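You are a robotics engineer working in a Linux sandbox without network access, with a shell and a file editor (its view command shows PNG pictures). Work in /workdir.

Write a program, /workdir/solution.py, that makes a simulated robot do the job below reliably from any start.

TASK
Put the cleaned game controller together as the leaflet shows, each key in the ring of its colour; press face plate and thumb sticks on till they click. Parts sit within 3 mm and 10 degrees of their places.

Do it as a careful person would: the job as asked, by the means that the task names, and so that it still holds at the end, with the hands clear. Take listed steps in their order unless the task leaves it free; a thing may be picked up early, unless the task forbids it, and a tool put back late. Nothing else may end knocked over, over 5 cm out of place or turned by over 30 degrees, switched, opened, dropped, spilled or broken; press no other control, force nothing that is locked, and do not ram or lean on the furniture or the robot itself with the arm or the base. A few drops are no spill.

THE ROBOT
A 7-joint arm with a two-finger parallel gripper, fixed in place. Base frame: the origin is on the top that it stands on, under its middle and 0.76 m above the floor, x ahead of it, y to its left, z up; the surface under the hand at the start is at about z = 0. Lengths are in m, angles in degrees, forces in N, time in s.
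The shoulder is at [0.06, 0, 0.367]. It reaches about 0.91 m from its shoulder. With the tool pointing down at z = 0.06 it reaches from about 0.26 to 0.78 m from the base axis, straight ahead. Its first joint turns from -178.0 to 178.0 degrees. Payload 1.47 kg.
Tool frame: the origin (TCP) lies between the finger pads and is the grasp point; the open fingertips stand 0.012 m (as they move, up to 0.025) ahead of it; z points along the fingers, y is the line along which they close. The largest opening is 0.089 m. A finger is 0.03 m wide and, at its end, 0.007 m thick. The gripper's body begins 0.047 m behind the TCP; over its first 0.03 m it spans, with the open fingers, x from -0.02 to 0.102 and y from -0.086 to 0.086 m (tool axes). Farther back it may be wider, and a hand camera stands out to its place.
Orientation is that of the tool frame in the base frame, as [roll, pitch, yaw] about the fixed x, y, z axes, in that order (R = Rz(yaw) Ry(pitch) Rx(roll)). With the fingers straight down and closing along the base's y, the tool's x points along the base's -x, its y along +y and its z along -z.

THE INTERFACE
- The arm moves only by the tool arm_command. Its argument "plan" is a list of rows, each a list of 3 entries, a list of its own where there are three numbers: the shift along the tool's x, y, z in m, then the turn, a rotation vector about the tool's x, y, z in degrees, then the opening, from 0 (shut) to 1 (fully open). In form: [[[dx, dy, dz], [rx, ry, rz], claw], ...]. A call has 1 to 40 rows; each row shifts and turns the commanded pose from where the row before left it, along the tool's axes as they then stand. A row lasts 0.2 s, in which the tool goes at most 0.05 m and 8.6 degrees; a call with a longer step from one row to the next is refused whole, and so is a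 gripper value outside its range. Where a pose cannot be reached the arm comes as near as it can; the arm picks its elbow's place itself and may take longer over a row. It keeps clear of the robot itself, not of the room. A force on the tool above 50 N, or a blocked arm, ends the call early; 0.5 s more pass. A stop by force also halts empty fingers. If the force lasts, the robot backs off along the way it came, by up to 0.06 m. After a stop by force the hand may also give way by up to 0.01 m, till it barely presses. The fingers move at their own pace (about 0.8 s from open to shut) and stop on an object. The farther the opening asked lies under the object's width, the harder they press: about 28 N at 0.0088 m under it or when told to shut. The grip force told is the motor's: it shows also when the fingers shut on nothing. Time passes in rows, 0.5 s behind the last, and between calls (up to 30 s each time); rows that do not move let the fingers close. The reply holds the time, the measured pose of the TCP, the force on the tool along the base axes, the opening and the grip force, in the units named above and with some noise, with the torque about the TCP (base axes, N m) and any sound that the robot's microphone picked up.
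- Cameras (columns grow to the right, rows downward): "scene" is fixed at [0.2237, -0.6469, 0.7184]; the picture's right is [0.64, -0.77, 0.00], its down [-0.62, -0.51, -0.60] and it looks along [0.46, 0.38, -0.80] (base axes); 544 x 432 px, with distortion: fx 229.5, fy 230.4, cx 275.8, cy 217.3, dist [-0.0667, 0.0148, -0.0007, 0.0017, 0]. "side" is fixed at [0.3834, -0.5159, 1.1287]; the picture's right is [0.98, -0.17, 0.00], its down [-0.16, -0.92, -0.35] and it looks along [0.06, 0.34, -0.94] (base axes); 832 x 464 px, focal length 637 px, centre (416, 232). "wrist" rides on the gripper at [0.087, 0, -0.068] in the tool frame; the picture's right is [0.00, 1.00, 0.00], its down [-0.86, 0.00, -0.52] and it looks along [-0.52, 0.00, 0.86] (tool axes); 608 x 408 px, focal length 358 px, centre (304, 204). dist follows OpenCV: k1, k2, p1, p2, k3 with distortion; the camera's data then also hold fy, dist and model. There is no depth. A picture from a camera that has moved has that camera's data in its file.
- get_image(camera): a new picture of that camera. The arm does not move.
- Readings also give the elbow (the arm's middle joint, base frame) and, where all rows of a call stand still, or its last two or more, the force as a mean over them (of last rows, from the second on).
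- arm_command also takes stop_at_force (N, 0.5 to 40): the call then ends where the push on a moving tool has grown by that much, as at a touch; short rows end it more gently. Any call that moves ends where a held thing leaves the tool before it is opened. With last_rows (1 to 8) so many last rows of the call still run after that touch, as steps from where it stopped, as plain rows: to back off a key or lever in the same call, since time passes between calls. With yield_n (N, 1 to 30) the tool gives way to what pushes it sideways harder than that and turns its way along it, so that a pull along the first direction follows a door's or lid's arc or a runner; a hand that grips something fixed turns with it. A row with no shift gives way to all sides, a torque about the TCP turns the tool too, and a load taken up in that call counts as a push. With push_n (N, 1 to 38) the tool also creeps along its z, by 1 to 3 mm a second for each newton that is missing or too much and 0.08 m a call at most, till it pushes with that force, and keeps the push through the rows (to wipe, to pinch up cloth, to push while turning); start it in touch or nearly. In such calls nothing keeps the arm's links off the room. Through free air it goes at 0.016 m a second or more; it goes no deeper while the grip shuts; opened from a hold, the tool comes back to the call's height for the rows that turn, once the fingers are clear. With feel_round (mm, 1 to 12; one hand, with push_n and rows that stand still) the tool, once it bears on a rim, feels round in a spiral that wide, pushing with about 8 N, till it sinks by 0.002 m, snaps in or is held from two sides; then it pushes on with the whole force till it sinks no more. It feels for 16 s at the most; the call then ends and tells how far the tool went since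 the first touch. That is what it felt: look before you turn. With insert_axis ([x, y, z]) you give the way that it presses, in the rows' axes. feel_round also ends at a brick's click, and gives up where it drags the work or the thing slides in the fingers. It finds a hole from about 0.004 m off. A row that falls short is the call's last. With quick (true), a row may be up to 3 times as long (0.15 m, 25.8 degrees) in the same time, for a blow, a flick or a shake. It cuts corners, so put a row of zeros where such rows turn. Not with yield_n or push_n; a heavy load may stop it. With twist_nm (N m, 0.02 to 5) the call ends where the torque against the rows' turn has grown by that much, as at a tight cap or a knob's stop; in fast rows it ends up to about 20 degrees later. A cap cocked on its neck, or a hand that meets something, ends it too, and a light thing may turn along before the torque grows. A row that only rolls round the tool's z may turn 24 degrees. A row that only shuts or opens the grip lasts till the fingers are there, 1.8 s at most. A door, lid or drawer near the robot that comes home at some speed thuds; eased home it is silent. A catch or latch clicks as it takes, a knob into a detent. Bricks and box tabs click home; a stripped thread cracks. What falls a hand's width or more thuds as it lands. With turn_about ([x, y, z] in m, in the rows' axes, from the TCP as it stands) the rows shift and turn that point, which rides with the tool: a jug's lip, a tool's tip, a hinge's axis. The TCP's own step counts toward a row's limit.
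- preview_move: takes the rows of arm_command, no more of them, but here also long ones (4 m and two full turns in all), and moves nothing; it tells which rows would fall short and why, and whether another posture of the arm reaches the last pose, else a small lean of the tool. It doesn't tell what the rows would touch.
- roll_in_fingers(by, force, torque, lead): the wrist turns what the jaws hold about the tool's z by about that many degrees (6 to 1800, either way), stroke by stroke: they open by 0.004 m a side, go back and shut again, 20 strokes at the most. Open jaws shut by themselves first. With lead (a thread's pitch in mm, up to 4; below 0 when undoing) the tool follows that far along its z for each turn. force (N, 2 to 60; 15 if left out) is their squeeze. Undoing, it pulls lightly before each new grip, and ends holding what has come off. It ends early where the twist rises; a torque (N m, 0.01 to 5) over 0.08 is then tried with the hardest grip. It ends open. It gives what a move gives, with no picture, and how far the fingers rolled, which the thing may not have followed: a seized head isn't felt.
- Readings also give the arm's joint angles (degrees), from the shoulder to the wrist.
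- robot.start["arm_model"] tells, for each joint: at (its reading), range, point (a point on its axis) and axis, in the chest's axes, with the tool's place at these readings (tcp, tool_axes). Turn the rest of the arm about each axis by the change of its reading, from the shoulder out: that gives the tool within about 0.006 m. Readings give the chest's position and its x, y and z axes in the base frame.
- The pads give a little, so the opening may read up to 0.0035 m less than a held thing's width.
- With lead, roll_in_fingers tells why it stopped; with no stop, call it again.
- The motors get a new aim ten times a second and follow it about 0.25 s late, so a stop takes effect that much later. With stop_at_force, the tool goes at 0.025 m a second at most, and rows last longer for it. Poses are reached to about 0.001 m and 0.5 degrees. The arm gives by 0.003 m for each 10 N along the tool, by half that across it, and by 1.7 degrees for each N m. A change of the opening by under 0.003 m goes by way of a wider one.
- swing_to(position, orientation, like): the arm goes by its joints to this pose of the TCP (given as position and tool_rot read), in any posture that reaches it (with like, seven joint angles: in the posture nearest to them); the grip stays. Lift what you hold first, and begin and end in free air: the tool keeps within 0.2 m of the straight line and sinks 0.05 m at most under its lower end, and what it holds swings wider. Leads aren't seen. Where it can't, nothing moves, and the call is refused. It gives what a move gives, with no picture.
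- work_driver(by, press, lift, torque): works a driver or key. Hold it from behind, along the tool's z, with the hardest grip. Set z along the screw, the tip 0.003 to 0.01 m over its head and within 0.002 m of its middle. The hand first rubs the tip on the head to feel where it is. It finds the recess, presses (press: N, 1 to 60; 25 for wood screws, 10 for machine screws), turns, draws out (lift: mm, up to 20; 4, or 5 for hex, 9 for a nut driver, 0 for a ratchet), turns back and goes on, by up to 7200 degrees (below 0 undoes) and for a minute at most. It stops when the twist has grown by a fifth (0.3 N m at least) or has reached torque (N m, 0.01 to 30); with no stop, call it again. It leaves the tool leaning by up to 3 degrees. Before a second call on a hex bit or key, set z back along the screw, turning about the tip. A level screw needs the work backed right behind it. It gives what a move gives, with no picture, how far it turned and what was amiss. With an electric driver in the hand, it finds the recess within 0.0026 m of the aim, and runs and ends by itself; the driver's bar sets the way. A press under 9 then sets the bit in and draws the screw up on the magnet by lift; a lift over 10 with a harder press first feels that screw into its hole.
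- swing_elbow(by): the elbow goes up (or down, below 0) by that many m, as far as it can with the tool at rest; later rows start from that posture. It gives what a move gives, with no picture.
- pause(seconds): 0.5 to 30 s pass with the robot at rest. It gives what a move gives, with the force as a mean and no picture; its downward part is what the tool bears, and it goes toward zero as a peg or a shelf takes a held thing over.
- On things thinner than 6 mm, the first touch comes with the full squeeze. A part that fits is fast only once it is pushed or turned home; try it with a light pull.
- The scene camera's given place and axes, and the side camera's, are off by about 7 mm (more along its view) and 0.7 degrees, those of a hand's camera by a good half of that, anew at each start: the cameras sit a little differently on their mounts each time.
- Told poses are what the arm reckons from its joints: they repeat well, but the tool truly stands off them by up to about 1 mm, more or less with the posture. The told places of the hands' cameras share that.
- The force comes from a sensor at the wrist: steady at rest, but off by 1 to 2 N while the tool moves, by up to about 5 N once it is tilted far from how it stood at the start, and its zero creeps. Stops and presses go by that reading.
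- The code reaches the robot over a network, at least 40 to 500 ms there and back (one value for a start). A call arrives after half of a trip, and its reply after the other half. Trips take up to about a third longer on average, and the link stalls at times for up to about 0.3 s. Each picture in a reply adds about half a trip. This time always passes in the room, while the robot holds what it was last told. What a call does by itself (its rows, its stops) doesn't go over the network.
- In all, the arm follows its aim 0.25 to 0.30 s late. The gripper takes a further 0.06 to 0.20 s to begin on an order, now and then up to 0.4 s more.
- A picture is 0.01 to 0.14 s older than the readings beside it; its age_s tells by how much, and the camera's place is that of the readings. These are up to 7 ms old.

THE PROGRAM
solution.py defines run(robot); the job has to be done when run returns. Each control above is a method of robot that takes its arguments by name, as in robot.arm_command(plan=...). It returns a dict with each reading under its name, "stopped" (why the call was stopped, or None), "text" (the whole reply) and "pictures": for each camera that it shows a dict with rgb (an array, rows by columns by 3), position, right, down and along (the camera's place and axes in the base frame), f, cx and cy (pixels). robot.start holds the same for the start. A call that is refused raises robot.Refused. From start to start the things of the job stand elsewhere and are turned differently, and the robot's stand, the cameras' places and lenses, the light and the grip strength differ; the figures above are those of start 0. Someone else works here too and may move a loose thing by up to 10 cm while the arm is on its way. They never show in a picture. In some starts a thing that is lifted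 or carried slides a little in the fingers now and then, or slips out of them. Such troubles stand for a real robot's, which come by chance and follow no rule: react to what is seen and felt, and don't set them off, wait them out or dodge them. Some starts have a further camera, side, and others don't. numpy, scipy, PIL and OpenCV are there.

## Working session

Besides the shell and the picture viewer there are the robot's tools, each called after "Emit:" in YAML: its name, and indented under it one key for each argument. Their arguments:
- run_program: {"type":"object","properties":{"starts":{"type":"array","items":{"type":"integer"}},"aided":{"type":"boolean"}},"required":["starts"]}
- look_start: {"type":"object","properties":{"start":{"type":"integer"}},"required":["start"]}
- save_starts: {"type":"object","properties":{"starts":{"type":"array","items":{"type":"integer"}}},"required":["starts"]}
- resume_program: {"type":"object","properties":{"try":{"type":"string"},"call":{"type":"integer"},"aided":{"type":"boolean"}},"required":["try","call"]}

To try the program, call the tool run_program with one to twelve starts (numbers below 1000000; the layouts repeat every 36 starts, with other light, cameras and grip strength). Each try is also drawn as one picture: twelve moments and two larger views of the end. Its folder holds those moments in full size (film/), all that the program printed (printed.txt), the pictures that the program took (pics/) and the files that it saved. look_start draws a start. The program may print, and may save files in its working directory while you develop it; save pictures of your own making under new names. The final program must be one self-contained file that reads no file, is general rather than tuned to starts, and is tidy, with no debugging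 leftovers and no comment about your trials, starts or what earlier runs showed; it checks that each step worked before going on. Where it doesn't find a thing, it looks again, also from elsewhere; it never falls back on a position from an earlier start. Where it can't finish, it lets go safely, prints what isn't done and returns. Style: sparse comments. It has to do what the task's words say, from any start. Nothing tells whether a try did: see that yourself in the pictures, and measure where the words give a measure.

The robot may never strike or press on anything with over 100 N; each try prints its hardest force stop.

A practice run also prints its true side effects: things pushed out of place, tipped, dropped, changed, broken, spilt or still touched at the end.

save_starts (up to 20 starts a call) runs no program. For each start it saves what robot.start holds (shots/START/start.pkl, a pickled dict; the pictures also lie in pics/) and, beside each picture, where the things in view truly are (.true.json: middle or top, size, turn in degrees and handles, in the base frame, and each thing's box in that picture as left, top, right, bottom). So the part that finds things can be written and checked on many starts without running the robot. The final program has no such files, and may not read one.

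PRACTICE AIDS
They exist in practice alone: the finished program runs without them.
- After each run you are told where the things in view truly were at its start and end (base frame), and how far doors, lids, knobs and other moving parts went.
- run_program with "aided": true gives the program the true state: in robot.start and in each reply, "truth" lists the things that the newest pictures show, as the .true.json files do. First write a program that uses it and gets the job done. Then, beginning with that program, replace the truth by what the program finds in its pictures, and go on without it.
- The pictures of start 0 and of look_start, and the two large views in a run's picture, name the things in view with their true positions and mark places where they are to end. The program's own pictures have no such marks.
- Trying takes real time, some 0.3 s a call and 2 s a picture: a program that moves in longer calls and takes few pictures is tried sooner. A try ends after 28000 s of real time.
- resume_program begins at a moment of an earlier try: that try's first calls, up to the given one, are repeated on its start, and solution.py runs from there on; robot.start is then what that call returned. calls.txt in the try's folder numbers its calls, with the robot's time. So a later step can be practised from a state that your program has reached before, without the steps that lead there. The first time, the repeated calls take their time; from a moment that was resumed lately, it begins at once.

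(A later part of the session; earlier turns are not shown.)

```bash
cd /workdir; cat src/d_parts.py src/e_holds.py
```

```text
# ---------------------------------------------------------------- the loose parts

def lathe(*profile):
    return np.vstack([level(circle(radius), z) for radius, z in profile])


def block(a, b, height):
    return np.vstack([level(rectangle(a - 1.2, b - 1.2), 0), prism(rectangle(a, b), 1.2, height)])


class Kind:
    """A sort of part: convex pieces, with the origin moved to their middle.

    `tint` is its colour as log(red / green) and log(blue / green), `period` the turn after which it looks the same
    (0 if round), and `rests` the ways it can lie, each a roll about its axis and then a tilt, upright first.
    A grip is the pose of the patch between the pads, its half sizes along x and z, and the part's width there.
    """

    def __init__(self, name, pieces, tint, contrast, period, rests, grips, top=None):
        self.name, self.tint, self.contrast, self.period = name, np.array(tint), contrast, period
        self.half = max(p[:, 2].max() for p in pieces) / 2
        self.pieces = [p - self.half * UP for p in pieces]
        self.points = np.vstack(self.pieces)
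        self.radius = norm(self.points).max()
        self.solid = np.vstack([skin(cv2.convexHull(np.float32(p[:, :2]))[:, 0], p[:, 2].min(), p[:, 2].max(), 3)
                                for p in self.pieces])
        self.top = None if top is None else along(level(top, self.half), 1.0)
        self.rests = [pose(turn=(0, tilt, 0)) @ pose(turn=(0, 0, roll)) for roll, tilt in rests]
        self.rests = [self.grounded(T) for T in self.rests]
        self.grips = [(nudged(patch, -self.half * UP), *sizes) for patch, *sizes in grips]
        self.likes = [pose(turn=(0, 0, turn)) for turn in range(0, 360, period or 15)]

    def grounded(self, T):
        return nudged(T, -apply(T, self.points)[:, 2].min() * UP)

    def headings(self, rest, step):
        return np.arange(0, 360 if abs(rest[2, 2]) < 0.9 else self.period or 1, step)

    def edges(self, T, picture):
        """Points of the outline and of the top's rim, with their normals in the picture."""
        pieces = [apply(T, p) for p in self.pieces]
        hulls = [p[cv2.convexHull(np.float32(picture.project(p)), returnPoints=False)[:, 0]] for p in pieces]
        spacing = 0.7 * picture.f / norm(T[:3, 3] - picture.eye)
        loops = [along(hull, spacing, picture.project(hull)) for hull in hulls]
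        if len(hulls) == 2:
            for k, other in enumerate(picture.project(hull) for hull in hulls[::-1]):
                outward = unit(np.roll(other, -1, 0) - other)[:, ::-1] * (1, -1)
                free = ((picture.project(loops[k][0])[:, None] - other) * outward).sum(2).max(1) > -0.05
                loops[k] = loops[k][0][free], loops[k][1][free]
        if self.top and T[:3, 2] @ (picture.eye - apply(T, self.half * UP)) > 0:
            loops.append((apply(T, self.top[0]), self.top[1] @ T[:3, :3].T))
        points, tangents = (np.vstack(x) for x in zip(*loops))
        return points, picture.normals(points, tangents)

    @staticmethod
    def slope(colours):
        return norm(gaussian_filter1d(colours, 2, axis=1, order=1)) / 0.7

    def off_colour(self, tint):
        """How far colours are from this kind's, which glare may pale."""
        palest = 1 if norm(self.tint) < 0.3 else 0.9 if self.tint[1] > 0 else 0.45
        depth = np.clip(tint @ self.tint / norm(self.tint) ** 2, palest, 1.5)
        return norm(tint - depth[..., None] * self.tint)


class Plate(Kind):
    """The face plate, which is told by its top alone."""

    edges, slope = PLATE_FACE.edges, staticmethod(Face.slope)


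KEYS = [Kind(f"{colour} key", [lathe((4.2, 0), (5.4, 1.2), (5.4, 17.4), (3.6, 19.8), (1.0, 20.5))], tint, contrast, 0,
             [(0, 0), (0, 90)], [(pose(9.3 * UP), 0, 8.1, 10.8), (pose(10.25 * UP, (90, 0, 0)), 1, 1, 20.5)])
        for colour, tint, contrast in (("blue", (-0.36, 0.5), 0.28), ("red", (0.86, -0.09), 0.5),
                                       ("yellow", (0.17, -1.07), 0.5), ("green", (-0.64, -0.53), 0.5))]
BATTERY = Kind("battery", [block(17.9, 9.9, 13)], (0.41, -0.84), 0.45, 180, [(0, 0), (90, 90)],
               [(pose(7.1 * UP, 90 * UP), 9.9, 5.9, 35.8), (pose(7.1 * UP), 17.9, 5.9, 19.8)], rectangle(17.9, 9.9))
MOTOR = Kind("motor", [lathe((6.8, 0), (8, 1.2), (8, 11.8), (6.9, 13))], (-0.03, 0), 0.13, 0, [(0, 0), (0, 90)],
             [(pose(6.5 * UP), 0, 5.3, 16), (pose(6.5 * UP, (90, 0, 0)), 4.8, 4.8, 13)], circle(6.9))
CROSS_KEY = Kind("cross key", [block(13.2, 4.45, 20), block(4.45, 13.2, 20)], (-0.04, 0.1), 0.24, 90,
                 [(0, 0), (0, 90), (45, 90)],
                 [(pose(10.6 * UP), 4.45, 9.4, 26.4), (pose(10.6 * UP, 45 * UP), 6.2, 9.4, 25)], plus(13.2, 4.45))
STICK = Kind("thumb stick", [lathe((4.55, 0), (4.55, 17)), lathe((9.4, 17), (9.4, 24.2), (8.8, 24.9))], (-0.04, 0.1),
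             0.24, 0, [(0, 0), (0, 74.5), (0, 90), (0, 180)], [(pose(20.6 * UP), 0, 3.6, 18.8), (pose(6 * UP), 0, 6, 9.1)])
PLATE = Plate("face plate", [prism(OUTLINE, 0, PLATE_THICK)], (0, 0), 0, 360, [(0, 0)],
              [(pose((0, 13.5, 4.5), turn * UP), 12, 4.5, 58.2) for turn in (0, 180)])
PLATE.solid = skin(OUTLINE, -PLATE.half, PLATE.half, 3)
KINDS = [*KEYS, BATTERY, MOTOR, CROSS_KEY, STICK]


class Part:
    def __init__(self, kind, T, share, sure=False):
        self.kind, self.pose, self.share, self.sure = kind, T, share, sure
        self.centre = T[:3, 3]
        self.pieces = [apply(T, p) for p in kind.pieces]


def tint_of(rgb, white):
    logs = np.log(rgb + 8) - np.log(white + 8)
    return logs[..., ::2] - logs[..., 1:2]


def standing_out(picture, bench, covers):
    """How much each pixel differs from the bare rack, mat or bench top; nothing where these are covered."""
    size = picture.f / picture.eye[2]
    smooth = cv2.GaussianBlur(picture.rgb, (0, 0), 0.7 * size)
    rack, mat = (picture.mask([apply(bench, skin(*box, 30))]) for box in ((RACK, 0, RACK_TOP), (MAT, -MAT_TOP, 0)))
    holes = picture.mask([apply(bench, level(circle(6, c), RACK_TOP)) for c in RACK_HOLES])
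    ground = picture.on_level(np.dstack(np.indices(mat.shape)[::-1]), 0)
    searched = ~picture.fingers & ~picture.mask(covers, 2) & (apply(inv(bench), ground)[..., 1] > BENCH_FRONT)
    contrast = np.ones(mat.shape)
    for surface in (rack & ~holes, mat & (holes | ~rack), ~mat):
        if (surface & searched).any():
            alone = np.where((surface & searched)[..., None], smooth, np.median(smooth[surface & searched], 0))
            around = np.float32(cv2.medianBlur(np.uint8(alone), 2 * int(32 * size) + 1))
            shade = np.abs(np.log((smooth[..., 1] + 8) / (around[..., 1] + 8)))
            differs = norm(tint_of(smooth, around)) + 0.3 * shade.clip(0, 0.5)
            contrast = np.where(cv2.dilate(np.uint8(surface), np.ones((5, 5))), np.minimum(contrast, differs), contrast)
    return contrast * searched


def spots(picture, contrast):
    """The middles of the patches that stand out and have edges on several sides."""
    size = picture.f / picture.eye[2]
    contrast = cv2.morphologyEx(np.float32(contrast), cv2.MORPH_OPEN, np.ones((int(4 * size),) * 2))
    contrast = cv2.GaussianBlur(contrast, (0, 0), 3 * size)
    edged = cv2.GaussianBlur(norm(picture.field), (0, 0), 7 * size) - norm(cv2.GaussianBlur(picture.field, (0, 0), 7 * size))
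    peaks = (contrast == cv2.dilate(contrast, np.ones((int(12 * size),) * 2))) & (contrast > 0.06) & (edged > 0.05)
    return np.argwhere(peaks)[:, ::-1]


def doubled(normals):
    return np.c_[normals[:, 0] ** 2 - normals[:, 1] ** 2, 2 * normals.prod(1)]


def guesses(kind, picture, pixel, floor, white):
    """For each rest of a kind, the pose near a pixel that best matches the picture's edges and colours."""
    cell = picture.f / norm(picture.on_level(pixel, floor) - picture.eye)
    reach, half = int(10 + 0.5 * kind.radius), int(1.4 * kind.radius)
    steps = np.arange(-half - reach, half + reach + 1) * cell
    patch = sample(cv2.blur(picture.rgb, (int(cell / 2) * 2 + 1,) * 2), np.dstack(np.meshgrid(steps, steps)) + pixel)
    scene = np.float32(np.dstack([edge_field(patch), np.exp(-(kind.off_colour(tint_of(patch, white)) / 0.17) ** 2)]))
    for rest in kind.rests:
        z, best = floor + rest[2, 3], []
        for heading in kind.headings(rest, 10 if rest is kind.rests[0] else 15):
            T = nudged(rest, picture.on_level(pixel, z) - rest[:3, 3], (0, 0, heading))
            points, normals = kind.edges(T, picture)
            cells = np.round((picture.project(points) - pixel) / cell + half).astype(np.int32).clip(0, 2 * half)
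            inside = cv2.fillConvexPoly(np.zeros((2 * half + 1,) * 2, np.float32), cv2.convexHull(cells), 1)
            stencil = inside[..., None] * np.float32([0, 0, 0.5]) / inside.sum()
            np.add.at(stencil[..., :2], (cells[:, 1], cells[:, 0]), doubled(normals) / len(cells))
            _, match, _, at = cv2.minMaxLoc(cv2.matchTemplate(scene, stencil, cv2.TM_CCORR))
            middle = picture.on_level(pixel + (np.array(at) - reach) * cell, z)
            best.append((match, kind, rest, nudged(T, middle - T[:3, 3])))
        yield max(best, key=lambda b: b[0])


def support(kind, T, pictures):
    """How well the pictures' edges bear out a part's outline, up to 1."""
    votes = []
    for picture in pictures:
        points, normals = kind.edges(T, picture)
        pixels = picture.project(points)
        seen = picture.shows(pixels)
        if seen.mean() > 0.4:
            votes += list((sample(picture.field, pixels[None, seen])[0] * doubled(normals[seen])).sum(1))
    return np.mean(votes or [0])


def likeness(kind, T, pictures, white):
    """How well the pictures bear out a part's outline and colour, up to 1."""
    insides = [picture.mask([apply(T, 0.9 * p) for p in kind.pieces]) & (picture.contrast > 0) for picture in pictures]
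    colours = np.vstack([picture.rgb[inside] for picture, inside in zip(pictures, insides)])
    if len(colours) < 30 or kind.off_colour(np.median(tint_of(colours, white), 0)) > 0.21:
        return 0.0
    contrast = np.median(np.concatenate([picture.contrast[inside] for picture, inside in zip(pictures, insides)]))
    return support(kind, T, pictures) * min(1, contrast / kind.contrast) ** 2


def footings(kind, rest, T, eye, pictures, bench):
    """Fits a part seen from the eye at T: on each level near it, and leaning from one level to the other."""
    ring = level(circle(15, n=12), 0)
    levels = ground_at(bench, T[:3, 3] + ring)
    doubt = 0.06 * (rest is not kind.rests[0])

    def at(floor):
        return nudged(T, (T[:3, 3] - eye) * (floor + rest[2, 3] - T[2, 3]) / (T[2, 3] - eye[2]))

    for floor in np.unique(levels):
        fitted = fit(kind, at(floor), pictures, (3, 3, 0.4, 0.2, 0.2, 10))[0]
        if ground_at(bench, fitted[:3, 3] + ring / 6).max() == floor:
            yield fitted, doubt
    if np.ptp(levels):
        uphill = unit((levels - levels.mean()) @ ring)
        fitted = fit(kind, nudged(at(levels.min() + 3), turn=16 * np.cross(uphill, UP)), pictures, (3, 3, 2, 6, 6, 10))[0]
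        if abs(lean_of(fitted) - lean_of(rest)) > 6:
            yield fitted, doubt + 0.04


def recognise(pictures, bench, white, covers, wanted=lambda point: True, known=()):
    """The parts that the pictures show, the surest first; those known from before have a head start."""
    found, tried = [], []
    for picture in pictures:
        picture.contrast = standing_out(picture, bench, covers)
    for part in known:
        fitted = fit(part.kind, part.pose, pictures, (3, 3, 0.4, 0.2, 0.2, 10))[0]
        found.append(Part(part.kind, fitted, likeness(part.kind, fitted, pictures, white) + 0.03))
    for picture in pictures:
        smooth = cv2.blur(picture.rgb, (5, 5))
        for pixel in spots(picture, picture.contrast):
            point, tint = picture.on_level(pixel, 14), tint_of(smooth[pixel[1], pixel[0]], white)
            options = [guess for kind in KINDS if wanted(point) and kind.off_colour(tint) < 0.28
                       for guess in guesses(kind, picture, pixel, ground_at(bench, point), white)]
            for match, kind, rest, T in options:
                if match < 0.45 or any(r is rest and norm(offset(U, T)[:3]) < 1.5 for r, U in tried) \
                        or likeness(kind, T, [picture], white) < 0.15:
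                    continue
                tried.append((rest, T))
                found += [Part(kind, fitted, likeness(kind, fitted, pictures, white) - doubt)
                          for fitted, doubt in footings(kind, rest, T, picture.eye, pictures, bench)]
    parts, taken = [], False
    for part in sorted((p for p in found if p.share > 0.25), key=lambda p: -p.share):
        area = np.array([picture.mask(part.pieces) for picture in pictures])
        if (area & taken).sum() < 0.4 * area.sum():
            parts.append(part)
            taken = taken | area
    return parts


# ---------------------------------------------------------------- choosing a hold

PICK_GAP, RELEASE_GAP = 10.0, 5.0  # how much wider than the part the fingers open
STRAIGHT_HOLDS = (0, 8, -8, 16, -16), (0, 2, -2, 6, -6, 10.5, -10.5)  # pitches, and places across the pads
ANY_HOLDS = range(-180, 180, 5), np.arange(-15, 16, 1.5)

# `tool` is the tool's pose in the part's frame, `doubt` tells how little of the part the pads cover.
Hold = collections.namedtuple("Hold", "tool width doubt")


def holds_on(kind, grip, pitch, asides):
    patch, across, high, width = grip
    turn = tool_pose((0, 0, 0), 0, pitch)
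    x, z = np.meshgrid(np.linspace(-across, across, 9), np.linspace(-high, high, 33))
    x, _, z = apply(inv(turn), np.c_[x.ravel(), np.zeros(x.size), z.ravel()]).T
    body = apply(inv(patch @ turn), kind.solid)
    wider = body[np.abs(body[:, 1]) > width / 2 + 1.5]
    for aside, deep in itertools.product(asides, range(-8, 13)):
        covered = (np.abs(x + aside) < 13.8) & (z < deep - 1.7) & (z > deep - 24)
        span = np.ptp(x[covered]) / 4 + np.ptp(z[covered]) if covered.any() else 0
        if span > 2 and not ((np.abs(wider[:, 0] + aside) < 17) & (wider[:, 2] < deep + 1.5)).any():
            yield Hold(patch @ turn @ pose((-aside, 0, deep - tip_reach(width))), width,
                       60 / span + 0.15 * abs(aside) + 0.05 * abs(pitch))


def workable(tool):
    """Whether the hand can work at this tilt and roll."""
    return -37 < np.degrees(np.arctan2(tool[2, 0], -tool[2, 2])) < 67 and abs(tool[2, 1]) < 0.38


def choose_hold(arm, kind, start, goals, holds, pick_room, goal_room):
    """The best hold that takes a part from its start to one of the goals, each a pose and its cost.

    Gives the hold and the part's poses, turned to suit the hold, at both ends; None if no hold is clear at both.
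    """
    strains = {}

    def suited(options, turn):
        return [(T @ like, cost) for T, cost in options for like in kind.likes if workable(T @ like @ turn)]

    def cost_at(T, room, openings):
        if any(room.clearance(nudged(T, -UP), opening) < 0 for opening in openings):
            return np.inf
        place = tuple(np.round(np.r_[T[:3, 3] / 40, T[:3, 1:3].ravel() * 8]))
        if place not in strains:
            strains[place] = min(strain(postures_for(arm, T, room)[:1]), default=np.inf)
        spare = min(room.clearance(nudged(T, 4 * UP), opening) for opening in openings)
        return 1.5 * max(0, 4 - spare) ** 2 + max(strains[place] / 3, strains[place] - 15) + 12 * abs(T[2, 1])

    def best_end(hold, options, room, gap, limit):
        best = limit, None
        for T, cost in options:
            if cost < best[0]:
                cost += cost_at(T @ hold.tool, room, (hold.width + gap, hold.width))
                best = (cost, T) if cost < best[0] else best
        return best

    (pitches, asides), ways = holds, []
    for grip, pitch in itertools.product(kind.grips, pitches):
        turn = grip[0] @ tool_pose((0, 0, 0), 0, pitch)
        sources, ends = suited([(start, 0)], turn), suited(goals, turn)
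        if sources and ends:
            cheapest = min(cost for _, cost in ends)
            ways += [(hold.doubt + cheapest, hold, sources, ends) for hold in holds_on(kind, grip, pitch, asides)]
    least, plan = 1000.0, None
    for bound, hold, sources, ends in sorted(ways, key=lambda way: way[0]):
        cost, source = best_end(hold, sources, pick_room, PICK_GAP, least - bound)
        if source is not None:
            extra, goal = best_end(hold, ends, goal_room, RELEASE_GAP, least - cost - hold.doubt)
            if goal is not None:
                least, plan = hold.doubt + cost + extra, (hold, source, goal)
    return plan
```

```bash
cd /workdir; sed -n 1,420p src/f_job.py
```

```text
# ---------------------------------------------------------------- the job

SAFE_HEIGHT = 39.0  # over the posts and any loose part
SURVEY = [(190, 40), (240, -170), (20, -170), (-140, 10)]
WIDER_SURVEY = [(140, 0), (340, -150), (120, -240), (-90, -130), (-230, 40), (-80, 120), (120, 200), (420, -230)]
PLATE_STAGES = [(-182, 0), (60, -170), (200, -170)]
STAGES = [(0, -68), (130, 0), (170, 0), (0, 85), (80, -160), (180, -160),
          *((x, -94) for x in (-90, -30, 30, 80, 140, 200))]  # at the mat's edge a finger can dip below the part
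AIMS = [(0, 0), (0, 0), (1.3, 0), (-1.3, 0), (0, 1.2), (0, -1.2)]
SLIDES = sorted(itertools.product((0, -1.5, 1.5), repeat=3), key=norm)


class Seat:
    """A part's place in the shell, with the heights of its foot where it enters, is let go and is home."""

    def __init__(self, kind, spot, entry, release, home, hidden_to):
        self.kind, self.spot, self.entry, self.release, self.home = kind, spot, entry, release, home
        self.clicks = kind in (PLATE, STICK)
        self.showing = copy.copy(kind)
        self.showing.pieces = [np.maximum(p, (-np.inf, -np.inf, hidden_to - home - kind.half)) for p in kind.pieces]

    def at(self, foot):
        return pose((*self.spot, foot + self.kind.half))


SEATS = [Seat(BATTERY, BAY, BOARD, 8.0, 4.2, BOARD), *(Seat(MOTOR, well, BOARD, 12.0, 4.3, BOARD) for well in WELLS),
         Seat(CROSS_KEY, CROSS, 17.6, BOARD, BOARD, 17.6),
         *(Seat(key, ring, 17.7, BOARD, BOARD, 17.7) for key, ring in zip(KEYS, RINGS)),
         Seat(PLATE, (0, 0), 32.5, RIM, RIM, RIM),
         *(Seat(STICK, post, 31.0, 17.4, 17.4, RIM + PLATE_THICK) for post in POSTS)]


class Load:
    """The part in the fingers, with its pose in the tool's frame and where it was taken."""

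    def __init__(self, kind, width, held, source):
        self.kind, self.width, self.held, self.source = kind, width, held, source
        points = apply(held, kind.points)
        self.boxes = [np.c_[points.min(0), points.max(0)].ravel()]


class Job:
    def __init__(self, robot):
        self.robot, self.arm = robot, Arm(robot)
        self.mount = CAMERA_MOUNT
        self.bench = self.shell = self.white = self.load = None
        self.loose, self.filled = [], []

    # ------------------------------------------------------------ getting about

    def seated(self):
        return [Part(seat.kind, self.shell @ seat.at(seat.home), 1.0) for seat in self.filled]

    def room(self, without=None, floor=0.0):
        things = [(apply(self.shell, SHELL_SOLID), 0.3)]
        things += [(apply(p.pose, p.kind.solid), 0.7) for p in self.seated()]
        things += [(apply(p.pose, p.kind.solid), 1.5) for p in self.loose if p is not without]
        return Room(self.bench, things, floor)

    def load_boxes(self):
        return self.load.boxes if self.load else []

    def above(self, tool):
        """The tool raised till the hand and its load are at the height for travel."""
        boxes = np.vstack([hand_boxes(self.arm.opening), *self.load_boxes()])
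        return nudged(tool, max(0, SAFE_HEIGHT + 10 - apply(tool, corners(boxes))[:, 2].min()) * UP)

    def rise(self):
        low, high = nudged(self.arm.tool, 14 * UP), self.above(self.arm.tool)
        self.arm.follow(line(self.arm.tool, low, 4) + line(low, high, 12) * int(high[2, 3] > low[2, 3]))

    def travel(self, goal):
        room = self.room(floor=SAFE_HEIGHT)
        for posture, wide in itertools.product(postures_for(self.arm, goal, room)[:12:4], (False, True)):
            path = route(self.arm, posture, room, self.load_boxes(), wide)
            try:
                for joints in path or ():
                    self.arm.swing(joints)
            except self.robot.Refused:
                note("refused", self.arm.joints, joints, wide)
                continue
            if path:
                return
            note("no route", self.arm.joints, posture, wide)
        raise NoWay("no clear way for the hand")

    def easiest(self, options, room):
        """Of the (cost, pose) options, cheapest first, the pose that is best once the posture counts too."""
        least, best = np.inf, None
        for cost, T in options:
            if cost >= least:
                break
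            for joints in postures_for(self.arm, T, room)[:1]:
                cost += max(0, strain(joints) - 10) + 0.05 * abs(joints[6] - self.arm.joints[6])
                least, best = (cost, T) if cost < least else (least, best)
        if best is None:
            raise NoWay("no free pose for the hand")
        return best

    # ------------------------------------------------------------ looking

    def picture(self):
        data = self.robot.get_image(camera="wrist")["pictures"]["wrist"]
        return Picture(data, self.arm.tool, self.arm.opening, self.mount)

    def look(self, target, distance, heading=None, tilt=OVERHEAD, unlike=()):
        """Takes a picture of the target from the free pose nearest to the wished one, and unlike other pictures."""
        room = self.room(floor=SAFE_HEIGHT)
        wish = heading_of(self.arm.tool) if heading is None else heading

        def options():
            ways = itertools.product(range(-180, 180, 20), (0, 15, 30, 45, -15), (0, 40))
            for cost, turn, lean, extra in sorted((abs(t) * (0.2 if heading is None else 2) + 2 * abs(l) + e, t, l, e)
                                                  for t, l, e in ways if tilt - l > -25):
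                T = tool_pose((0, 0, 0), wish + turn, tilt - lean)
                T = nudged(T, target - apply(T @ self.mount, (0, 0, distance + extra)))
                eye = (T @ self.mount)[:3, 3]
                if (all(norm(unit(eye - target) - unit(p.eye - target)) > 0.4 for p in unlike)
                        and room.large.query(np.linspace(eye, target, 12)[:-2])[0].min() > 14
                        and min(room.clearance(T, FULL_OPEN), room.clearance(T, 15) + 5) > 10):
                    yield cost, T

        self.travel(self.easiest(options(), room))
        if self.arm.asked < FULL_OPEN:
            self.arm.grip(FULL_OPEN)
        return self.picture()

    def find_bench(self):
        pictures = list(self.robot.start["pictures"].values())
        for last_joint in (None, 0, 120, -120):
            if last_joint is not None:
                self.arm.swing(np.r_[self.arm.joints[:6], last_joint])
                pictures += self.robot.get_image(camera="wrist")["pictures"].values()
            mat, match = find_mat(pictures)
            if match > 0.2:
                self.bench = self.shell = mat @ pose((0, -6, 0))
                return
        raise Trouble("the mat is not in sight")

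    def find_shell(self):
        for spot in ((0, 0), (60, -60), (-80, -20), (150, 0)):
            picture = self.look(apply(self.bench, (*spot, 0)), 280, tilt=20)
            guesses = [nudged(T, -RIM * UP) for T in find_drawing(picture, SHELL_DRAWING, MAT_TOP + RIM)]
            shell, share = best_fit(SHELL, guesses, [picture], (9, 9, 6, 0.5, 0.5, 4))
            if share > 0.5:
                self.shell = pose(shell[:3, 3] * (1, 1, 0) + MAT_TOP * UP, (0, 0, bearing(shell[:3, 0])))
                return
        raise Trouble("the shell is not in sight")

    def calibrate(self):
        """Finds how the camera sits on the hand from views of the shell all round."""
        turns = [(70, 230, OVERHEAD), (80, 160, 0), (150, 160, 0), (220, 160, 0), (290, 160, 0), (290, 190, 25)]
        views, whites = [], []
        for turn, distance, tilt in turns if self.arm.joints[6] > 0 else turns[::-1]:
            picture = self.look(apply(self.shell, RIM * UP), distance, azimuth(self.shell) + turn, tilt)
            guesses = [nudged(T, -RIM * UP) for T in find_drawing(picture, SHELL_DRAWING, MAT_TOP + RIM)]
            seen, share = best_fit(SHELL, guesses, [picture], (20, 20, 20, 5, 5, 5), (8, 6, 4, 3, 2, 1.5, 1.5))
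            if share > 0.6:
                views.append((picture.tool, inv(seen) @ picture.camera))
                rim = picture.project(apply(seen, level((RIM_POINTS + INNER_RIM) / 2, RIM)))
                whites.append(np.median(sample(picture.rgb, rim[None, picture.shows(rim)])[0], 0))
        if len(views) < 4:
            raise Trouble("the shell is not seen well enough to calibrate the camera")

        def unpack(x):
            return CAMERA_MOUNT @ pose(x[:3], x[3:6]), nudged(self.shell, x[6:9], (0, 0, x[9]))

        def misfit(x):
            mount, shell = unpack(x)
            errors = [offset(tool @ mount, shell @ camera) / np.repeat([0.3, 0.1], 3) for tool, camera in views]
            return np.concatenate(errors + [x[:3] / 5, x[3:6], [x[8] / 0.7]])

        self.mount, self.shell = unpack(least_squares(misfit, np.zeros(10), loss="soft_l1").x)
        self.bench, self.white = self.shell, np.median(whites, 0)

    def follow_shell(self, picture):
        """Notes how the shell has slid in its jig; once the plate is on, that is what shows."""
        closed = any(seat.kind is PLATE for seat in self.filled)
        face, lift = (PLATE, pose((RIM + PLATE.half) * UP)) if closed else (SHELL, np.eye(4))
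        hide = [q for p in self.seated() if p.kind is STICK or not closed for q in p.pieces]
        if self.load:
            hide += [apply(picture.tool @ self.load.held, p) for p in self.load.kind.pieces]
        level_shell = nudged(self.shell, (self.bench[2, 3] - self.shell[2, 3]) * UP)
        starts = [level_shell @ lift @ pose((x, y, 0), (0, 0, turn)) for x, y, turn in SLIDES]
        T, share = best_fit(face, starts, [picture], (2, 2, 0.4, 0.001, 0.001, 2), (4, 3, 2, 1.5, 1.5), hide)
        note("shell", offset(self.bench, T @ inv(lift))[[0, 1, 2, 5]], share)
        if share > 0.65:
            self.shell = T @ inv(lift)
        return share > 0.65

    def find_plate(self):
        self.loose = [p for p in self.loose if p.kind is not PLATE]
        for spot in (PLATE_STAGES[0], (-220, 70), (-170, -100), (-290, 0), (-100, 100), (0, -130)):
            picture = self.look(apply(self.bench, (*spot, 0)), 240, tilt=25)
            guesses = [nudged(T, -PLATE.half * UP) for T in find_drawing(picture, PLATE_DRAWING, MAT_TOP + PLATE_THICK)]
            T, share = best_fit(PLATE, guesses, [picture], (9, 9, 0.5, 0.3, 0.3, 4), (6, 4, 3, 2, 1.5, 1.5))
            note("plate", offset(self.bench, T), share)
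            if share > 0.55:
                self.loose.append(Part(PLATE, T, share))
                return self.loose[-1]
        raise Trouble("the face plate is not in sight")

    def covers(self):
        plates = [p for p in self.loose if p.kind is PLATE]
        return ([apply(self.bench, q) for q in FURNISHINGS + JIG] + [apply(self.shell, prism(OUTLINE, 0, RIM))]
                + ROBOT_BASE + [q for p in self.seated() + plates for q in p.pieces])

    def survey(self, spot):
        picture = self.look(apply(self.bench, (*spot, 0)), 300)
        for part in recognise([picture], self.bench, self.white, self.covers()):
            twins = [p for p in self.loose if norm(p.centre - part.centre) < 12 and p.kind is not PLATE]
            if all(not p.sure and p.share < part.share for p in twins):
                self.loose = [p for p in self.loose if p not in twins] + [part]

    def inspect(self, point):
        """Looks closely from two sides, notes what lies round the point and gives the parts that are sure."""
        pictures = [self.look(point, 150, tilt=25)]
        pictures.append(self.look(point, 140, tilt=-5, unlike=pictures))
        known = [p for p in self.loose if p.sure and p.kind is not PLATE and norm((p.centre - point)[:2]) < 45]
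        found = recognise(pictures, self.bench, self.white, self.covers(), lambda p: norm((p - point)[:2]) < 65, known)
        for part in found:
            part.sure = part.share > 0.36
        self.loose = [p for p in self.loose if p.kind is PLATE or norm((p.centre - point)[:2]) > 45
                      and all(norm(p.centre - q.centre) > 12 for q in found)] + found
        return [p for p in found if p.sure]

    def locate(self, kind):
        if kind is PLATE:
            return self.find_plate()
        here = apply(inv(self.bench), self.arm.tool[:3, 3])[:2]
        for spot in [None, tuple(here)] + sorted(SURVEY, key=lambda spot: norm(spot - here)) + WIDER_SURVEY:
            if spot:
                self.survey(spot)
            for lead in sorted((p for p in self.loose if p.kind is kind), key=lambda p: -p.share):
                found = [p for p in self.inspect(lead.centre) if p.kind is kind]
                if found:
                    return min(found, key=lambda p: norm(p.centre - lead.centre))
        raise Trouble(f"no {kind.name} is in sight")

    def sits(self, seat):
        """Looks whether the seat's part is home."""
        picture = self.look(apply(self.shell, (*seat.spot, RIM)), 170 if seat.kind is PLATE else 150, tilt=0)
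        self.follow_shell(picture)
        home = self.shell @ seat.at(seat.home)
        seen, share = fit(seat.showing, home, [picture], (1, 1, 0.1, 0.1, 0.1, 2), (3, 2, 1.5, 1.5))
        error = offset(home, seen)
        note("sits", seat.kind.name, error[[0, 1, 5]], share, support(seat.showing, seen, [picture]))
        return norm(error[:3]) < 1.6 and abs(error[5]) < 7 and support(seat.showing, seen, [picture]) > 0.3

    # ------------------------------------------------------------ handling

    def pick(self, part, hold, source):
        arm, kind = self.arm, part.kind
        arm.grip(hold.width + PICK_GAP)
        self.travel(self.above(source @ hold.tool))
        self.loose.remove(part)
        picture = self.picture()
        seen, share = fit(kind, source, [picture], (2, 2, 0.05, 0.05, 0.05, 3 if kind.period else 0.05))
        note("hover", offset(source, seen)[[0, 1, 5]], share, support(kind, seen, [picture]))
        if support(kind, seen, [picture]) < 0.2 or norm(offset(source, seen)[:3]) > 3:
            raise Trouble(f"the {kind.name} is no longer where it was seen")
        self.loose.append(part)
        grasp = seen @ hold.tool
        near = nudged(grasp, 22 * UP)
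        if arm.follow(line(arm.tool, near, 5) + line(near, nudged(grasp, -0.5 * UP), 2), stop_at_force=5):
            if arm.tool[2, 3] > grasp[2, 3] + 1:
                raise Trouble(f"the fingers met something beside the {kind.name}")
        elif arm.tool[2, 3] > grasp[2, 3] + 0.6:
            arm.straight(grasp, 0.5, stop_at_force=4)
        arm.grip(max(0, hold.width - 9))
        note("gripped", arm.opening, offset(grasp, arm.tool)[:3])
        if not -3.5 < arm.opening - hold.width < 1.5:
            raise Trouble(f"the fingers missed the {kind.name}")
        held = inv(hold.tool)
        self.load = Load(kind, hold.width, nudged(held, offset(held, inv(arm.tool) @ seen)[:3] * (1, 0, 1)), seen)
        self.loose.remove(part)
        self.rise()

    def let_go(self):
        self.arm.grip(max(self.arm.opening, self.load.width if self.load else 0) + RELEASE_GAP)
        self.load = None
        self.rise()

    def stages(self, kind):
        """Free places to set a part down, each with a cost, the best first."""
        taken = cKDTree(np.vstack([(0, 0, 0)] + [apply(p.pose, p.kind.solid) for p in self.loose]))
        stages = []
        for spot in apply(self.bench, level(np.array(PLATE_STAGES if kind is PLATE else STAGES), 0)):
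            stage = pose((*spot[:2], ground_at(self.bench, spot)), bearing(self.bench[:3, 0]) * UP)
            free = taken.query(apply(stage @ kind.rests[0], kind.solid))[0].min()
            if free > 10:
                cramped = max(0, 30 - free) + 0.1 * max(0, 400 - norm(spot))
                stages.append((stage, cramped + 0.02 * norm(spot - self.shell[:3, 3])))
        return sorted(stages, key=lambda option: option[1])

    def set_down(self, goal):
        tool = goal @ inv(self.load.held)
        self.travel(self.above(tool))
        near = nudged(tool, 10 * UP)
        self.arm.follow(line(self.arm.tool, near, 4) + line(near, nudged(tool, -6 * UP), 1), stop_at_force=4)
        self.loose.append(Part(self.load.kind, goal, 1.0, True))
        self.let_go()

    def restage(self, part):
        """Stands a part up at a free place, or else lays it there so that it can be stood up next."""
        kind, room, stages = part.kind, self.room(part), self.stages(part.kind)
        upright = [(stage @ kind.rests[0], cost) for stage, cost in stages]
        plan = choose_hold(self.arm, kind, part.pose, upright, ANY_HOLDS, room, room)
        sides = [rest for rest in kind.rests if 45 < lean_of(rest) < 135 and lean_of(part.pose) > 45]
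        for (stage, _), turn, rest in itertools.product(stages[:3], (-90, 180, -135, -45, 135, 0, 90), sides[:2]):
            if plan:
                break
            between = stage @ pose(turn=turn * UP) @ rest
            onward = [goal for goal in upright if norm(offset(goal[0], between)[:3]) > 45]
            if choose_hold(self.arm, kind, between, onward, ANY_HOLDS, room, room):
                plan = choose_hold(self.arm, kind, part.pose, [(between, 0)], ANY_HOLDS, room, room)
        if plan:
            note("restage", kind.name, lean_of(part.pose), lean_of(plan[2]), inv(plan[0].tool)[:3, 3], plan[0].doubt,
                 apply(inv(self.bench), plan[2][:3, 3]))
            self.pick(part, *plan[:2])
            self.set_down(plan[2])
        return plan is not None

    def insert(self, seat, local):
        """Lowers the load into its seat; where it lands on the edge, circles a little, then looks and aims anew."""
        arm, load = self.arm, self.load
        gripped = load.held
        inside = max(seat.entry - 3.5, seat.release + 0.5) if seat.kind is not PLATE else seat.entry - 8

        def foot():
            return apply(inv(self.shell) @ arm.tool @ load.held, -load.kind.half * UP)[2]

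        self.travel(self.above(self.shell @ local @ inv(load.held)))
        for aim in AIMS:
            picture = self.picture()
            starts = [arm.tool @ nudged(gripped, slide * UP) for slide in (0, 3, -3, 6, -6)]
            seen, share = best_fit(load.kind, starts, [picture], (0.7, 0.1, 0.3, 0.1, 2, 0.1), (6, 4, 3, 2, 1.5, 1.5),
                                   (), arm.tool[:3, :3])
            slid = offset(gripped, inv(arm.tool) @ seen)
            note("in hand", slid[[0, 2, 4]], share)
            if share > 0.4:
                load.held = inv(arm.tool) @ seen
            if share <= 0.4 or norm(slid[:3]) > 2.2 or norm(slid[3:]) > 7:
                raise Trouble(f"the {load.kind.name} has slid in the fingers")
            self.follow_shell(picture)
            tool = self.shell @ local @ inv(load.held) @ pose((*aim, 0))
            arm.straight(nudged(tool, (seat.entry + 4 - seat.release) * UP), 5, stop_at_force=5)
            arm.straight(nudged(tool, -3 * UP), 1, stop_at_force=4)
            note("down", offset(tool, arm.tool)[:2] @ tool[:2, :2], foot(), inside)
            for radius in (0.7, 1.2):
                if foot() > inside:
                    middle = nudged(tool, (arm.tool[2, 3] - tool[2, 3]) * UP)
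                    arm.push(4, [nudged(middle, radius * toward(a)) for a in range(0, 361, 45)] + [middle] * 3)
                    note("circled", offset(tool, arm.tool)[:2] @ tool[:2, :2], foot())
            if foot() <= inside:
                return
            self.rise()
        raise Trouble(f"the {load.kind.name} does not go into its place")

    def press_home(self, forces):
        """Pushes down ever harder till something clicks."""
        clicks = self.arm.clicks
        for force in forces:
            self.arm.push(force, [self.arm.tool] * 10)
            note("push", force, self.arm.tool[2, 3], self.arm.reply.get("heard"), self.arm.reply["contact_force"])
            if self.arm.clicks > clicks:
                break

    def press(self, seat, forces):
        """Presses on the seat's part with shut fingers."""
        spot = (0, 25) if seat.kind is PLATE else seat.spot
        top = apply(self.shell, (*spot, seat.home + 2 * seat.kind.half))
        room = self.room()
        poses = [tool_pose(top, heading) @ pose((aside, 0, -tip_reach(0) - 2))
                 for heading in range(0, 360, 15) for aside in (0, 8, -8)]
        gaps = [min(room.clearance(T, 0), 3) for T in poses]
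        tool = self.easiest(sorted(((-20 * gap + norm((T[:3, 3] - top)[:2]), T) for gap, T in zip(gaps, poses) if gap > 0),
                                   key=lambda option: option[0]), room)
        self.arm.grip(0)
        self.travel(self.above(nudged(tool, 12 * UP)))
        self.arm.straight(nudged(tool, -5 * UP), 1.5, stop_at_force=4)
        self.press_home(forces)
        self.rise()

    def recover(self):
        """Gets the hand up and empty; a load goes to a free place, or else back where it was taken."""
        load, room = self.load, self.room()
        if not load or self.arm.opening < load.width - 4:
            self.load = None
            return self.let_go()
        self.rise()
        for stage, _ in self.stages(load.kind):
            tools = [stage @ load.kind.rests[0] @ like @ inv(load.held) for like in load.kind.likes]
            free = [(0, T) for T in tools if workable(T) and room.clearance(nudged(T, 2 * UP), load.width + RELEASE_GAP) > 1.5]
            with contextlib.suppress(NoWay):
                return self.set_down(self.easiest(free, room) @ load.held)
        self.set_down(load.source)

    def fetch(self, seat):
        """Takes up a part for the seat, after moving it or its neighbours if need be; gives its pose in the shell."""
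        kind = seat.kind
        for _ in range(5):
            part = self.locate(kind)
            note("found", kind.name, apply(inv(self.bench), part.centre), lean_of(part.pose), part.share)
            plan = lean_of(part.pose) < 3 and choose_hold(self.arm, kind, part.pose, [(self.shell @ seat.at(seat.release), 0)],
                                                          STRAIGHT_HOLDS, self.room(part), self.room())
            if plan:
                note("hold", inv(plan[0].tool)[:3, 3], lean_of(plan[0].tool) - 180, plan[0].width, plan[0].doubt)
                self.pick(part, *plan[:2])
                return inv(self.shell) @ plan[2]
            neighbours = [p for p in self.loose if p is not part and norm(p.centre - part.centre) < kind.radius + 45]
            if not self.restage(part) and not any(self.restage(p) for p in neighbours):
                break
        raise Trouble(f"the fingers cannot get at the {kind.name}")

    def fill(self, seat):
        if seat not in self.filled:
            local, self.clicks_before = self.fetch(seat), self.arm.clicks
```

```bash
cd /workdir; sed -n '421,$p' src/f_job.py; cat dev/dbg.py dev/ed.py dev/lg.py
```

```text
            self.insert(seat, local)
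            if seat.clicks and self.arm.clicks == self.clicks_before:
                self.press_home((7, 11))
            self.let_go()
            self.filled.append(seat)
        if seat.clicks and self.arm.clicks == self.clicks_before:
            self.press(seat, (12, 18, 25))
        if not self.sits(seat):
            self.press(seat, (8,))
            self.sits(seat)

    def persist(self, step, *details):
        """Does a step, and again after any trouble."""
        for attempt in range(8):
            try:
                if attempt:
                    self.recover()
                return step(*details)
            except (Trouble, self.robot.Refused) as trouble:
                note("TROUBLE", trouble)
                reason = trouble
        raise Trouble(reason)

    def prepare(self):
        self.find_bench()
        self.find_shell()
        self.calibrate()
        self.find_plate()
        for spot in SURVEY[::-1]:
            self.survey(spot)


def run(robot):
    job = Job(robot)
    try:
        job.prepare()
        for seat in SEATS:
            job.persist(job.fill, seat)
    except Trouble as trouble:
        print("Not done:", trouble)


# ================= development harness
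import pickle,time,traceback
_J=[]; LOG=[]
def note(*a):
    f=lambda x: np.array2string(np.asarray(x,float),precision=1,suppress_small=True,floatmode='fixed').replace('  ',' ') if isinstance(x,(np.ndarray,list)) else '%.2f'%x if isinstance(x,float) else str(x)
    line_=' '.join(map(f,a)); open('notes.txt','a').write('%4.0f p%d %s\n'%(_J[0].arm.reply['time'],len(LOG)-1,line_))
    if a[0]=='TROUBLE': print(line_[:110])
_run,_init,_pic,_fill=run,Job.__init__,Job.picture,Job.fill
def _i(self,robot): _init(self,robot); _J.append(self)
def _state(j):
    ks=KINDS+[PLATE]
    return dict(mount=j.mount,shell=j.shell,bench=j.bench,white=j.white,filled=[SEATS.index(s) for s in j.filled],loose=[(ks.index(p.kind),p.pose,p.share,p.sure) for p in j.loose],
      load=j.load and (ks.index(j.load.kind),j.load.width,j.load.held,j.load.source),time=j.arm.reply['time'],asked=j.arm.asked)
def _restore(j,s):
    ks=KINDS+[PLATE]; j.mount,j.shell,j.bench,j.white=s['mount'],s['shell'],s['bench'],s['white']; j.filled=[SEATS[i] for i in s['filled']]; j.loose=[]
    for k,T,sh,sure in s['loose']: j.loose.append(Part(ks[k],T,sh)); j.loose[-1].sure=sure
    j.load=s['load'] and Load(ks[s['load'][0]],*(s['load'][1:]+(None,))[:3])
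def _p(self):
    rep=self.robot.get_image(camera='wrist'); data=rep['pictures']['wrist']
    LOG.append(dict(png=cv2.imencode('.png',np.uint8(data['rgb']))[1],data={k:v for k,v in data.items() if k!='rgb'},tool=self.arm.tool,opening=self.arm.opening,joints=self.arm.joints,state=_state(self),truth=rep.get('truth')))
    return Picture(data,self.arm.tool,self.arm.opening,self.mount)
Job.__init__,Job.picture=_i,_p
_read=Arm.read
def _r(self,reply):
    _read(self,reply)
    if _J and 'contact_force' in reply:
        j=_J[0]; B=inv(j.bench) if j.bench is not None else np.eye(4)
        open('moves.txt','a').write('%6.1f %s t%.0f w%.1f F%s %s %s\n'%(reply['time'],np.round(apply(B,self.tool[:3,3]),1),np.degrees(np.arctan2(self.tool[2,0],-self.tool[2,2])),self.opening,np.round(B[:3,:3]@reply['contact_force'],1),reply.get('heard') or '',(reply.get('stopped') or '')[:50]))
    return reply
Arm.read=_r
def run(robot):
    t=time.process_time()
    try: _run(robot)
    except Exception: print(traceback.format_exc()[-900:])
    finally:
        j=_J[0]; print('filled',len(j.filled),'clicks',j.arm.clicks,'cpu',round(time.process_time()-t))
        pickle.dump(LOG,open('log.pkl','wb'))
def sub(f,a,b):
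    f='/workdir/'+f; s=open(f).read(); assert s.count(a)==1,(f,a,s.count(a)); open(f,'w').write(s.replace(a,b))
def cut(f,a,b,new):
    f='/workdir/'+f; s=open(f).read(); i=s.index(a); k=s.index(b,i) if b else len(s); open(f,'w').write(s[:i]+new+s[k:])
A,B,C,P,H,J,D='src/a_core.py','src/b_vision.py','src/c_things.py','src/d_parts.py','src/e_holds.py','src/f_job.py','dev/dbg.py'
import sys; sys.path[:0]=['/tmp','/workdir/dev']
import os; os.environ['OMP_NUM_THREADS']=os.environ['OPENBLAS_NUM_THREADS']='1'
from lib import *
import lib,pickle,time,glob
from mos import mosaic
from t_plan import R
np.set_printoptions(suppress=True,precision=1,linewidth=200)
lib.note=lambda *a: print(*a)
_c={}
def log(run):
    if run not in _c: _c[run]=pickle.load(open(f'/workdir/runs/{run}/log.pkl','rb'))
    return _c[run]
def load(run,i):
    e=log(run)[i]; j=Job(R(int(run.split('start')[1])%36)); lib._restore(j,e['state'])
    j.arm.tool,j.arm.opening,j.arm.joints,j.arm.asked=e['tool'],e['opening'],e['joints'],e['state']['asked']
    return j,pic(run,i,j.mount)
def pic(run,i,mount):
    e=log(run)[i]; return Picture(dict(e['data'],rgb=cv2.imdecode(e['png'],1)),e['tool'],e['opening'],mount)
def bgr(p,g=1.0): return np.uint8(255*(p.rgb[...,::-1]/255)**g).copy()
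def crop(p,at,r=60,sc=4,marks=(),g=0.6):
    c=p.project(np.array(at,float)); A=np.array([[sc,0,sc*(r-c[0])],[0,sc,sc*(r-c[1])]],float)
    im=cv2.warpAffine(bgr(p,g),A,(2*r*sc,2*r*sc),flags=cv2.INTER_CUBIC)
    for pts,col in marks:
        for q in p.project(pts)@A[:,:2].T+A[:,2]: cv2.circle(im,tuple(np.int32(np.round(q))),1,col,-1)
    return im
if __name__=='__main__':
    # lg.py cols scale run:i,i run:i
    ims,ls=[],[]
    for a in sys.argv[3:]:
        run,ii=a.split(':')
        for i in map(int,ii.split(',')):
            ims.append(np.uint8(255*(cv2.imdecode(log(run)[i]['png'],1)[...,::-1]/255)**0.7)); ls.append(f'{run} p{i}')
    mosaic(ims,int(sys.argv[1]),'/tmp/m.png',float(sys.argv[2]),ls)
```

```bash
cd /workdir; ls; ls runs | tr '\n' ' '; ls shots/0 shots/0/pics; cat shots/0/pics/000_side.true.json | head -c 2500; cat dev/flip.py dev/t_plan.py
```

```text
build.sh
dev
moves.txt
pics
runs
shots
solution.py
src
start0
003_start2 004_start2 005_start2 006_start35 007_start0 007_start12 007_start35 008_start35 009_start2 010_start2 011_start2 012_start2 013_start0 013_start10 013_start13 013_start18 013_start2 013_start21 013_start22 013_start23 013_start28 013_start29 013_start35 013_start9 014_start0 015_start0 016_start0 017_start0 018_start0 019_start0 020_start10 020_start12 020_start14 020_start2 020_start24 020_start28 021_start0 022_start0 023_start0 024_start0 025_start14 026_start14 026_start24 shots/0:
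pics
start.pkl

shots/0/pics:
000_scene.json
000_scene.png
000_scene.true.json
000_side.json
000_side.png
000_side.true.json
000_wrist.json
000_wrist.png
000_wrist.true.json
{"time_s": 0.0, "things": [{"name": "rumble motor", "centre": [0.274, -0.212, 0.007], "size": [0.016, 0.016, 0.013], "yaw": -74.0, "tilt": 0, "foot_top_z": [0.0, 0.013], "box": [324, 300, 334, 310]}, {"name": "rumble motor", "centre": [0.434, -0.219, 0.013], "size": [0.016, 0.016, 0.013], "yaw": -41.0, "tilt": 0, "foot_top_z": [0.006, 0.019], "box": [413, 288, 422, 298]}, {"name": "orange battery", "centre": [0.52, -0.173, 0.013], "size": [0.036, 0.02, 0.013], "yaw": 45.0, "tilt": 0, "foot_top_z": [0.006, 0.019], "box": [449, 251, 469, 273]}, {"name": "yellow push key", "centre": [0.442, -0.338, 0.01], "size": [0.011, 0.011, 0.02], "yaw": 103.0, "tilt": 0, "foot_top_z": [0.0, 0.021], "box": [430, 355, 437, 362]}, {"name": "red push key", "centre": [0.491, -0.209, 0.016], "size": [0.011, 0.011, 0.02], "yaw": -60.0, "tilt": 0, "foot_top_z": [0.006, 0.027], "box": [444, 278, 451, 286]}, {"name": "green push key", "centre": [0.413, -0.319, 0.01], "size": [0.011, 0.011, 0.02], "yaw": -33.0, "tilt": 0, "foot_top_z": [0.0, 0.021], "box": [412, 346, 418, 354]}, {"name": "blue push key", "centre": [0.423, -0.168, 0.016], "size": [0.011, 0.011, 0.02], "yaw": -45.0, "tilt": 0, "foot_top_z": [0.006, 0.027], "box": [404, 263, 410, 271]}, {"name": "cross key", "centre": [0.474, -0.256, 0.016], "size": [0.027, 0.027, 0.02], "yaw": 115.0, "tilt": 0, "foot_top_z": [0.006, 0.026], "box": [435, 301, 450, 317]}, {"name": "face plate", "centre": [0.22, 0.117, 0.011], "size": [0.159, 0.097, 0.009], "yaw": -45.0, "tilt": 0, "foot_top_z": [0.006, 0.015], "box": [239, 115, 322, 185]}, {"name": "thumb stick", "centre": [0.571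, -0.125, 0.018], "size": [0.019, 0.019, 0.025], "yaw": 170.0, "tilt": 0, "foot_top_z": [0.006, 0.031], "box": [476, 225, 487, 237]}, {"name": "thumb stick", "centre": [0.498, -0.144, 0.018], "size": [0.019, 0.019, 0.025], "yaw": 75.0, "tilt": 0, "foot_top_z": [0.006, 0.031], "box": [440, 241, 450, 253]}, {"name": "controller shell", "centre": [0.349, -0.011, 0.022], "size": [0.159, 0.097, 0.031], "yaw": -45.0, "tilt": 0, "foot_top_z": [0.006, 0.037], "box": [310, 162, 397, 236]}, {"name": "blue work mat", "centre": [0.354, -0.007, 0.008], "size": [0.54, 0.22, 0.016], "yaw": -45.0, "tilt": 0, "foot_top_z": [0.0, 0.016], "box": [233, 87, 506, 322]}, {"name": "kitchen scale tare button", "centre": [0.675, -0.11, 0.019], "handles": [[0.675, -0.11, 0.021]], "moves": "slides", "axis": [0.0, 0.0, -1.0], "now": -0.0, "shut_open": [0.0, 0.002]}, {"name": "measuring jug

def _run(robot):
    job=Job(robot); job.prepare()
    for kind,r in ((CROSS_KEY,2),(BATTERY,1),(MOTOR,1)):
      try:
        part=job.locate(kind); c=part.centre
        note('upright',kind.name); job.look(c,130,tilt=-20)
        for rest in (kind.rests[r],kind.grounded(pose(turn=(180,0,0)))):
            room=job.room(part)
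            if kind is MOTOR: rest=nudged(rest,8*UP)
            goals=[(s@pose(turn=t*UP)@rest,c+0.3*abs(wrap(t-90))) for s,c in job.stages(kind) for t in ((0,45,90,135) if lean_of(rest)<100 else (0,))]
            plan=choose_hold(job.arm,kind,part.pose,goals,ANY_HOLDS,room,room)
            if not plan: note('TROUBLE','no plan',kind.name); break
            note('turn',kind.name,plan[0].doubt)
            job.pick(part,*plan[:2]); job.set_down(plan[2])
            found=[p for p in job.inspect(plan[2][:3,3]) if p.kind is kind]
            note('seen',[lean_of(p.pose) for p in found],[p.share for p in found]); job.look(plan[2][:3,3],130,tilt=-20)
            part=min(found,key=lambda p:norm(p.centre-plan[2][:3,3]))
            if part.pose[:3,2]@plan[2][:3,2]<0: part.pose=part.pose@pose(turn=(180,0,0))
            if kind is MOTOR:
                for a in (0,180): job.look(part.centre,130,bearing(part.pose[:3,2])+a,-20)
                break
      except Trouble as t:
        note('TROUBLE',t); job.recover()
import sys; sys.path[:0]=['/tmp','/workdir/dev']
from lib import *
import pickle,time
M=pickle.load(open('/workdir/dev/matposes.pkl','rb'))
np.set_printoptions(suppress=True,precision=0,linewidth=200)
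class R:
    class Refused(Exception): pass
    def __init__(s,n): s.start=pickle.load(open(f'/workdir/shots/{n}/start.pkl','rb')); s.n=0; s.mx=np.zeros(7)
    def swing_to(s,position,orientation,like):
        s.n+=1; s.mx=np.maximum(s.mx,np.abs(like)); return {'position':position,'tool_rot':orientation,'joint angles':like,'width':0.0888,'stopped':None}
for s in [] if __name__!="__main__" else map(int,sys.argv[1:]) if sys.argv[1:] else range(36):
    r=R(s); j=Job(r); j.picture=lambda:None; j.bench=j.shell=M[s]; t=time.time(); out=[]
    todo=[((0,0,0),280,None,20)]+[((0,0,18),d,azimuth(M[s])+h,tl) for h,d,tl in [(70, 230, OVERHEAD), (80, 160, 0), (150, 160, 0), (190, 170, 25), (230, 160, 0), (300, 160, 0)]]
    todo+=[((*xy,0),300,None,OVERHEAD) for xy in ((-140,10),(20,-170),(240,-170),(190,40))]+[((*xy,0),150,None,25) for xy in ((-182,0),(260,80),(350,-100),(0,-250),(116,192),(-200,-80))]
    for p,d,h,tl in todo:
        n=r.n
        try: j.look(apply(M[s],p),d,h,tl); out.append('%d/%d'%(r.n-n,np.degrees(np.arctan2(j.arm.tool[2,0],-j.arm.tool[2,2]))+.5))
        except Trouble as e: out.append(str(e))
    print(s,' '.join(out),round(time.time()-t,1),r.mx)
```

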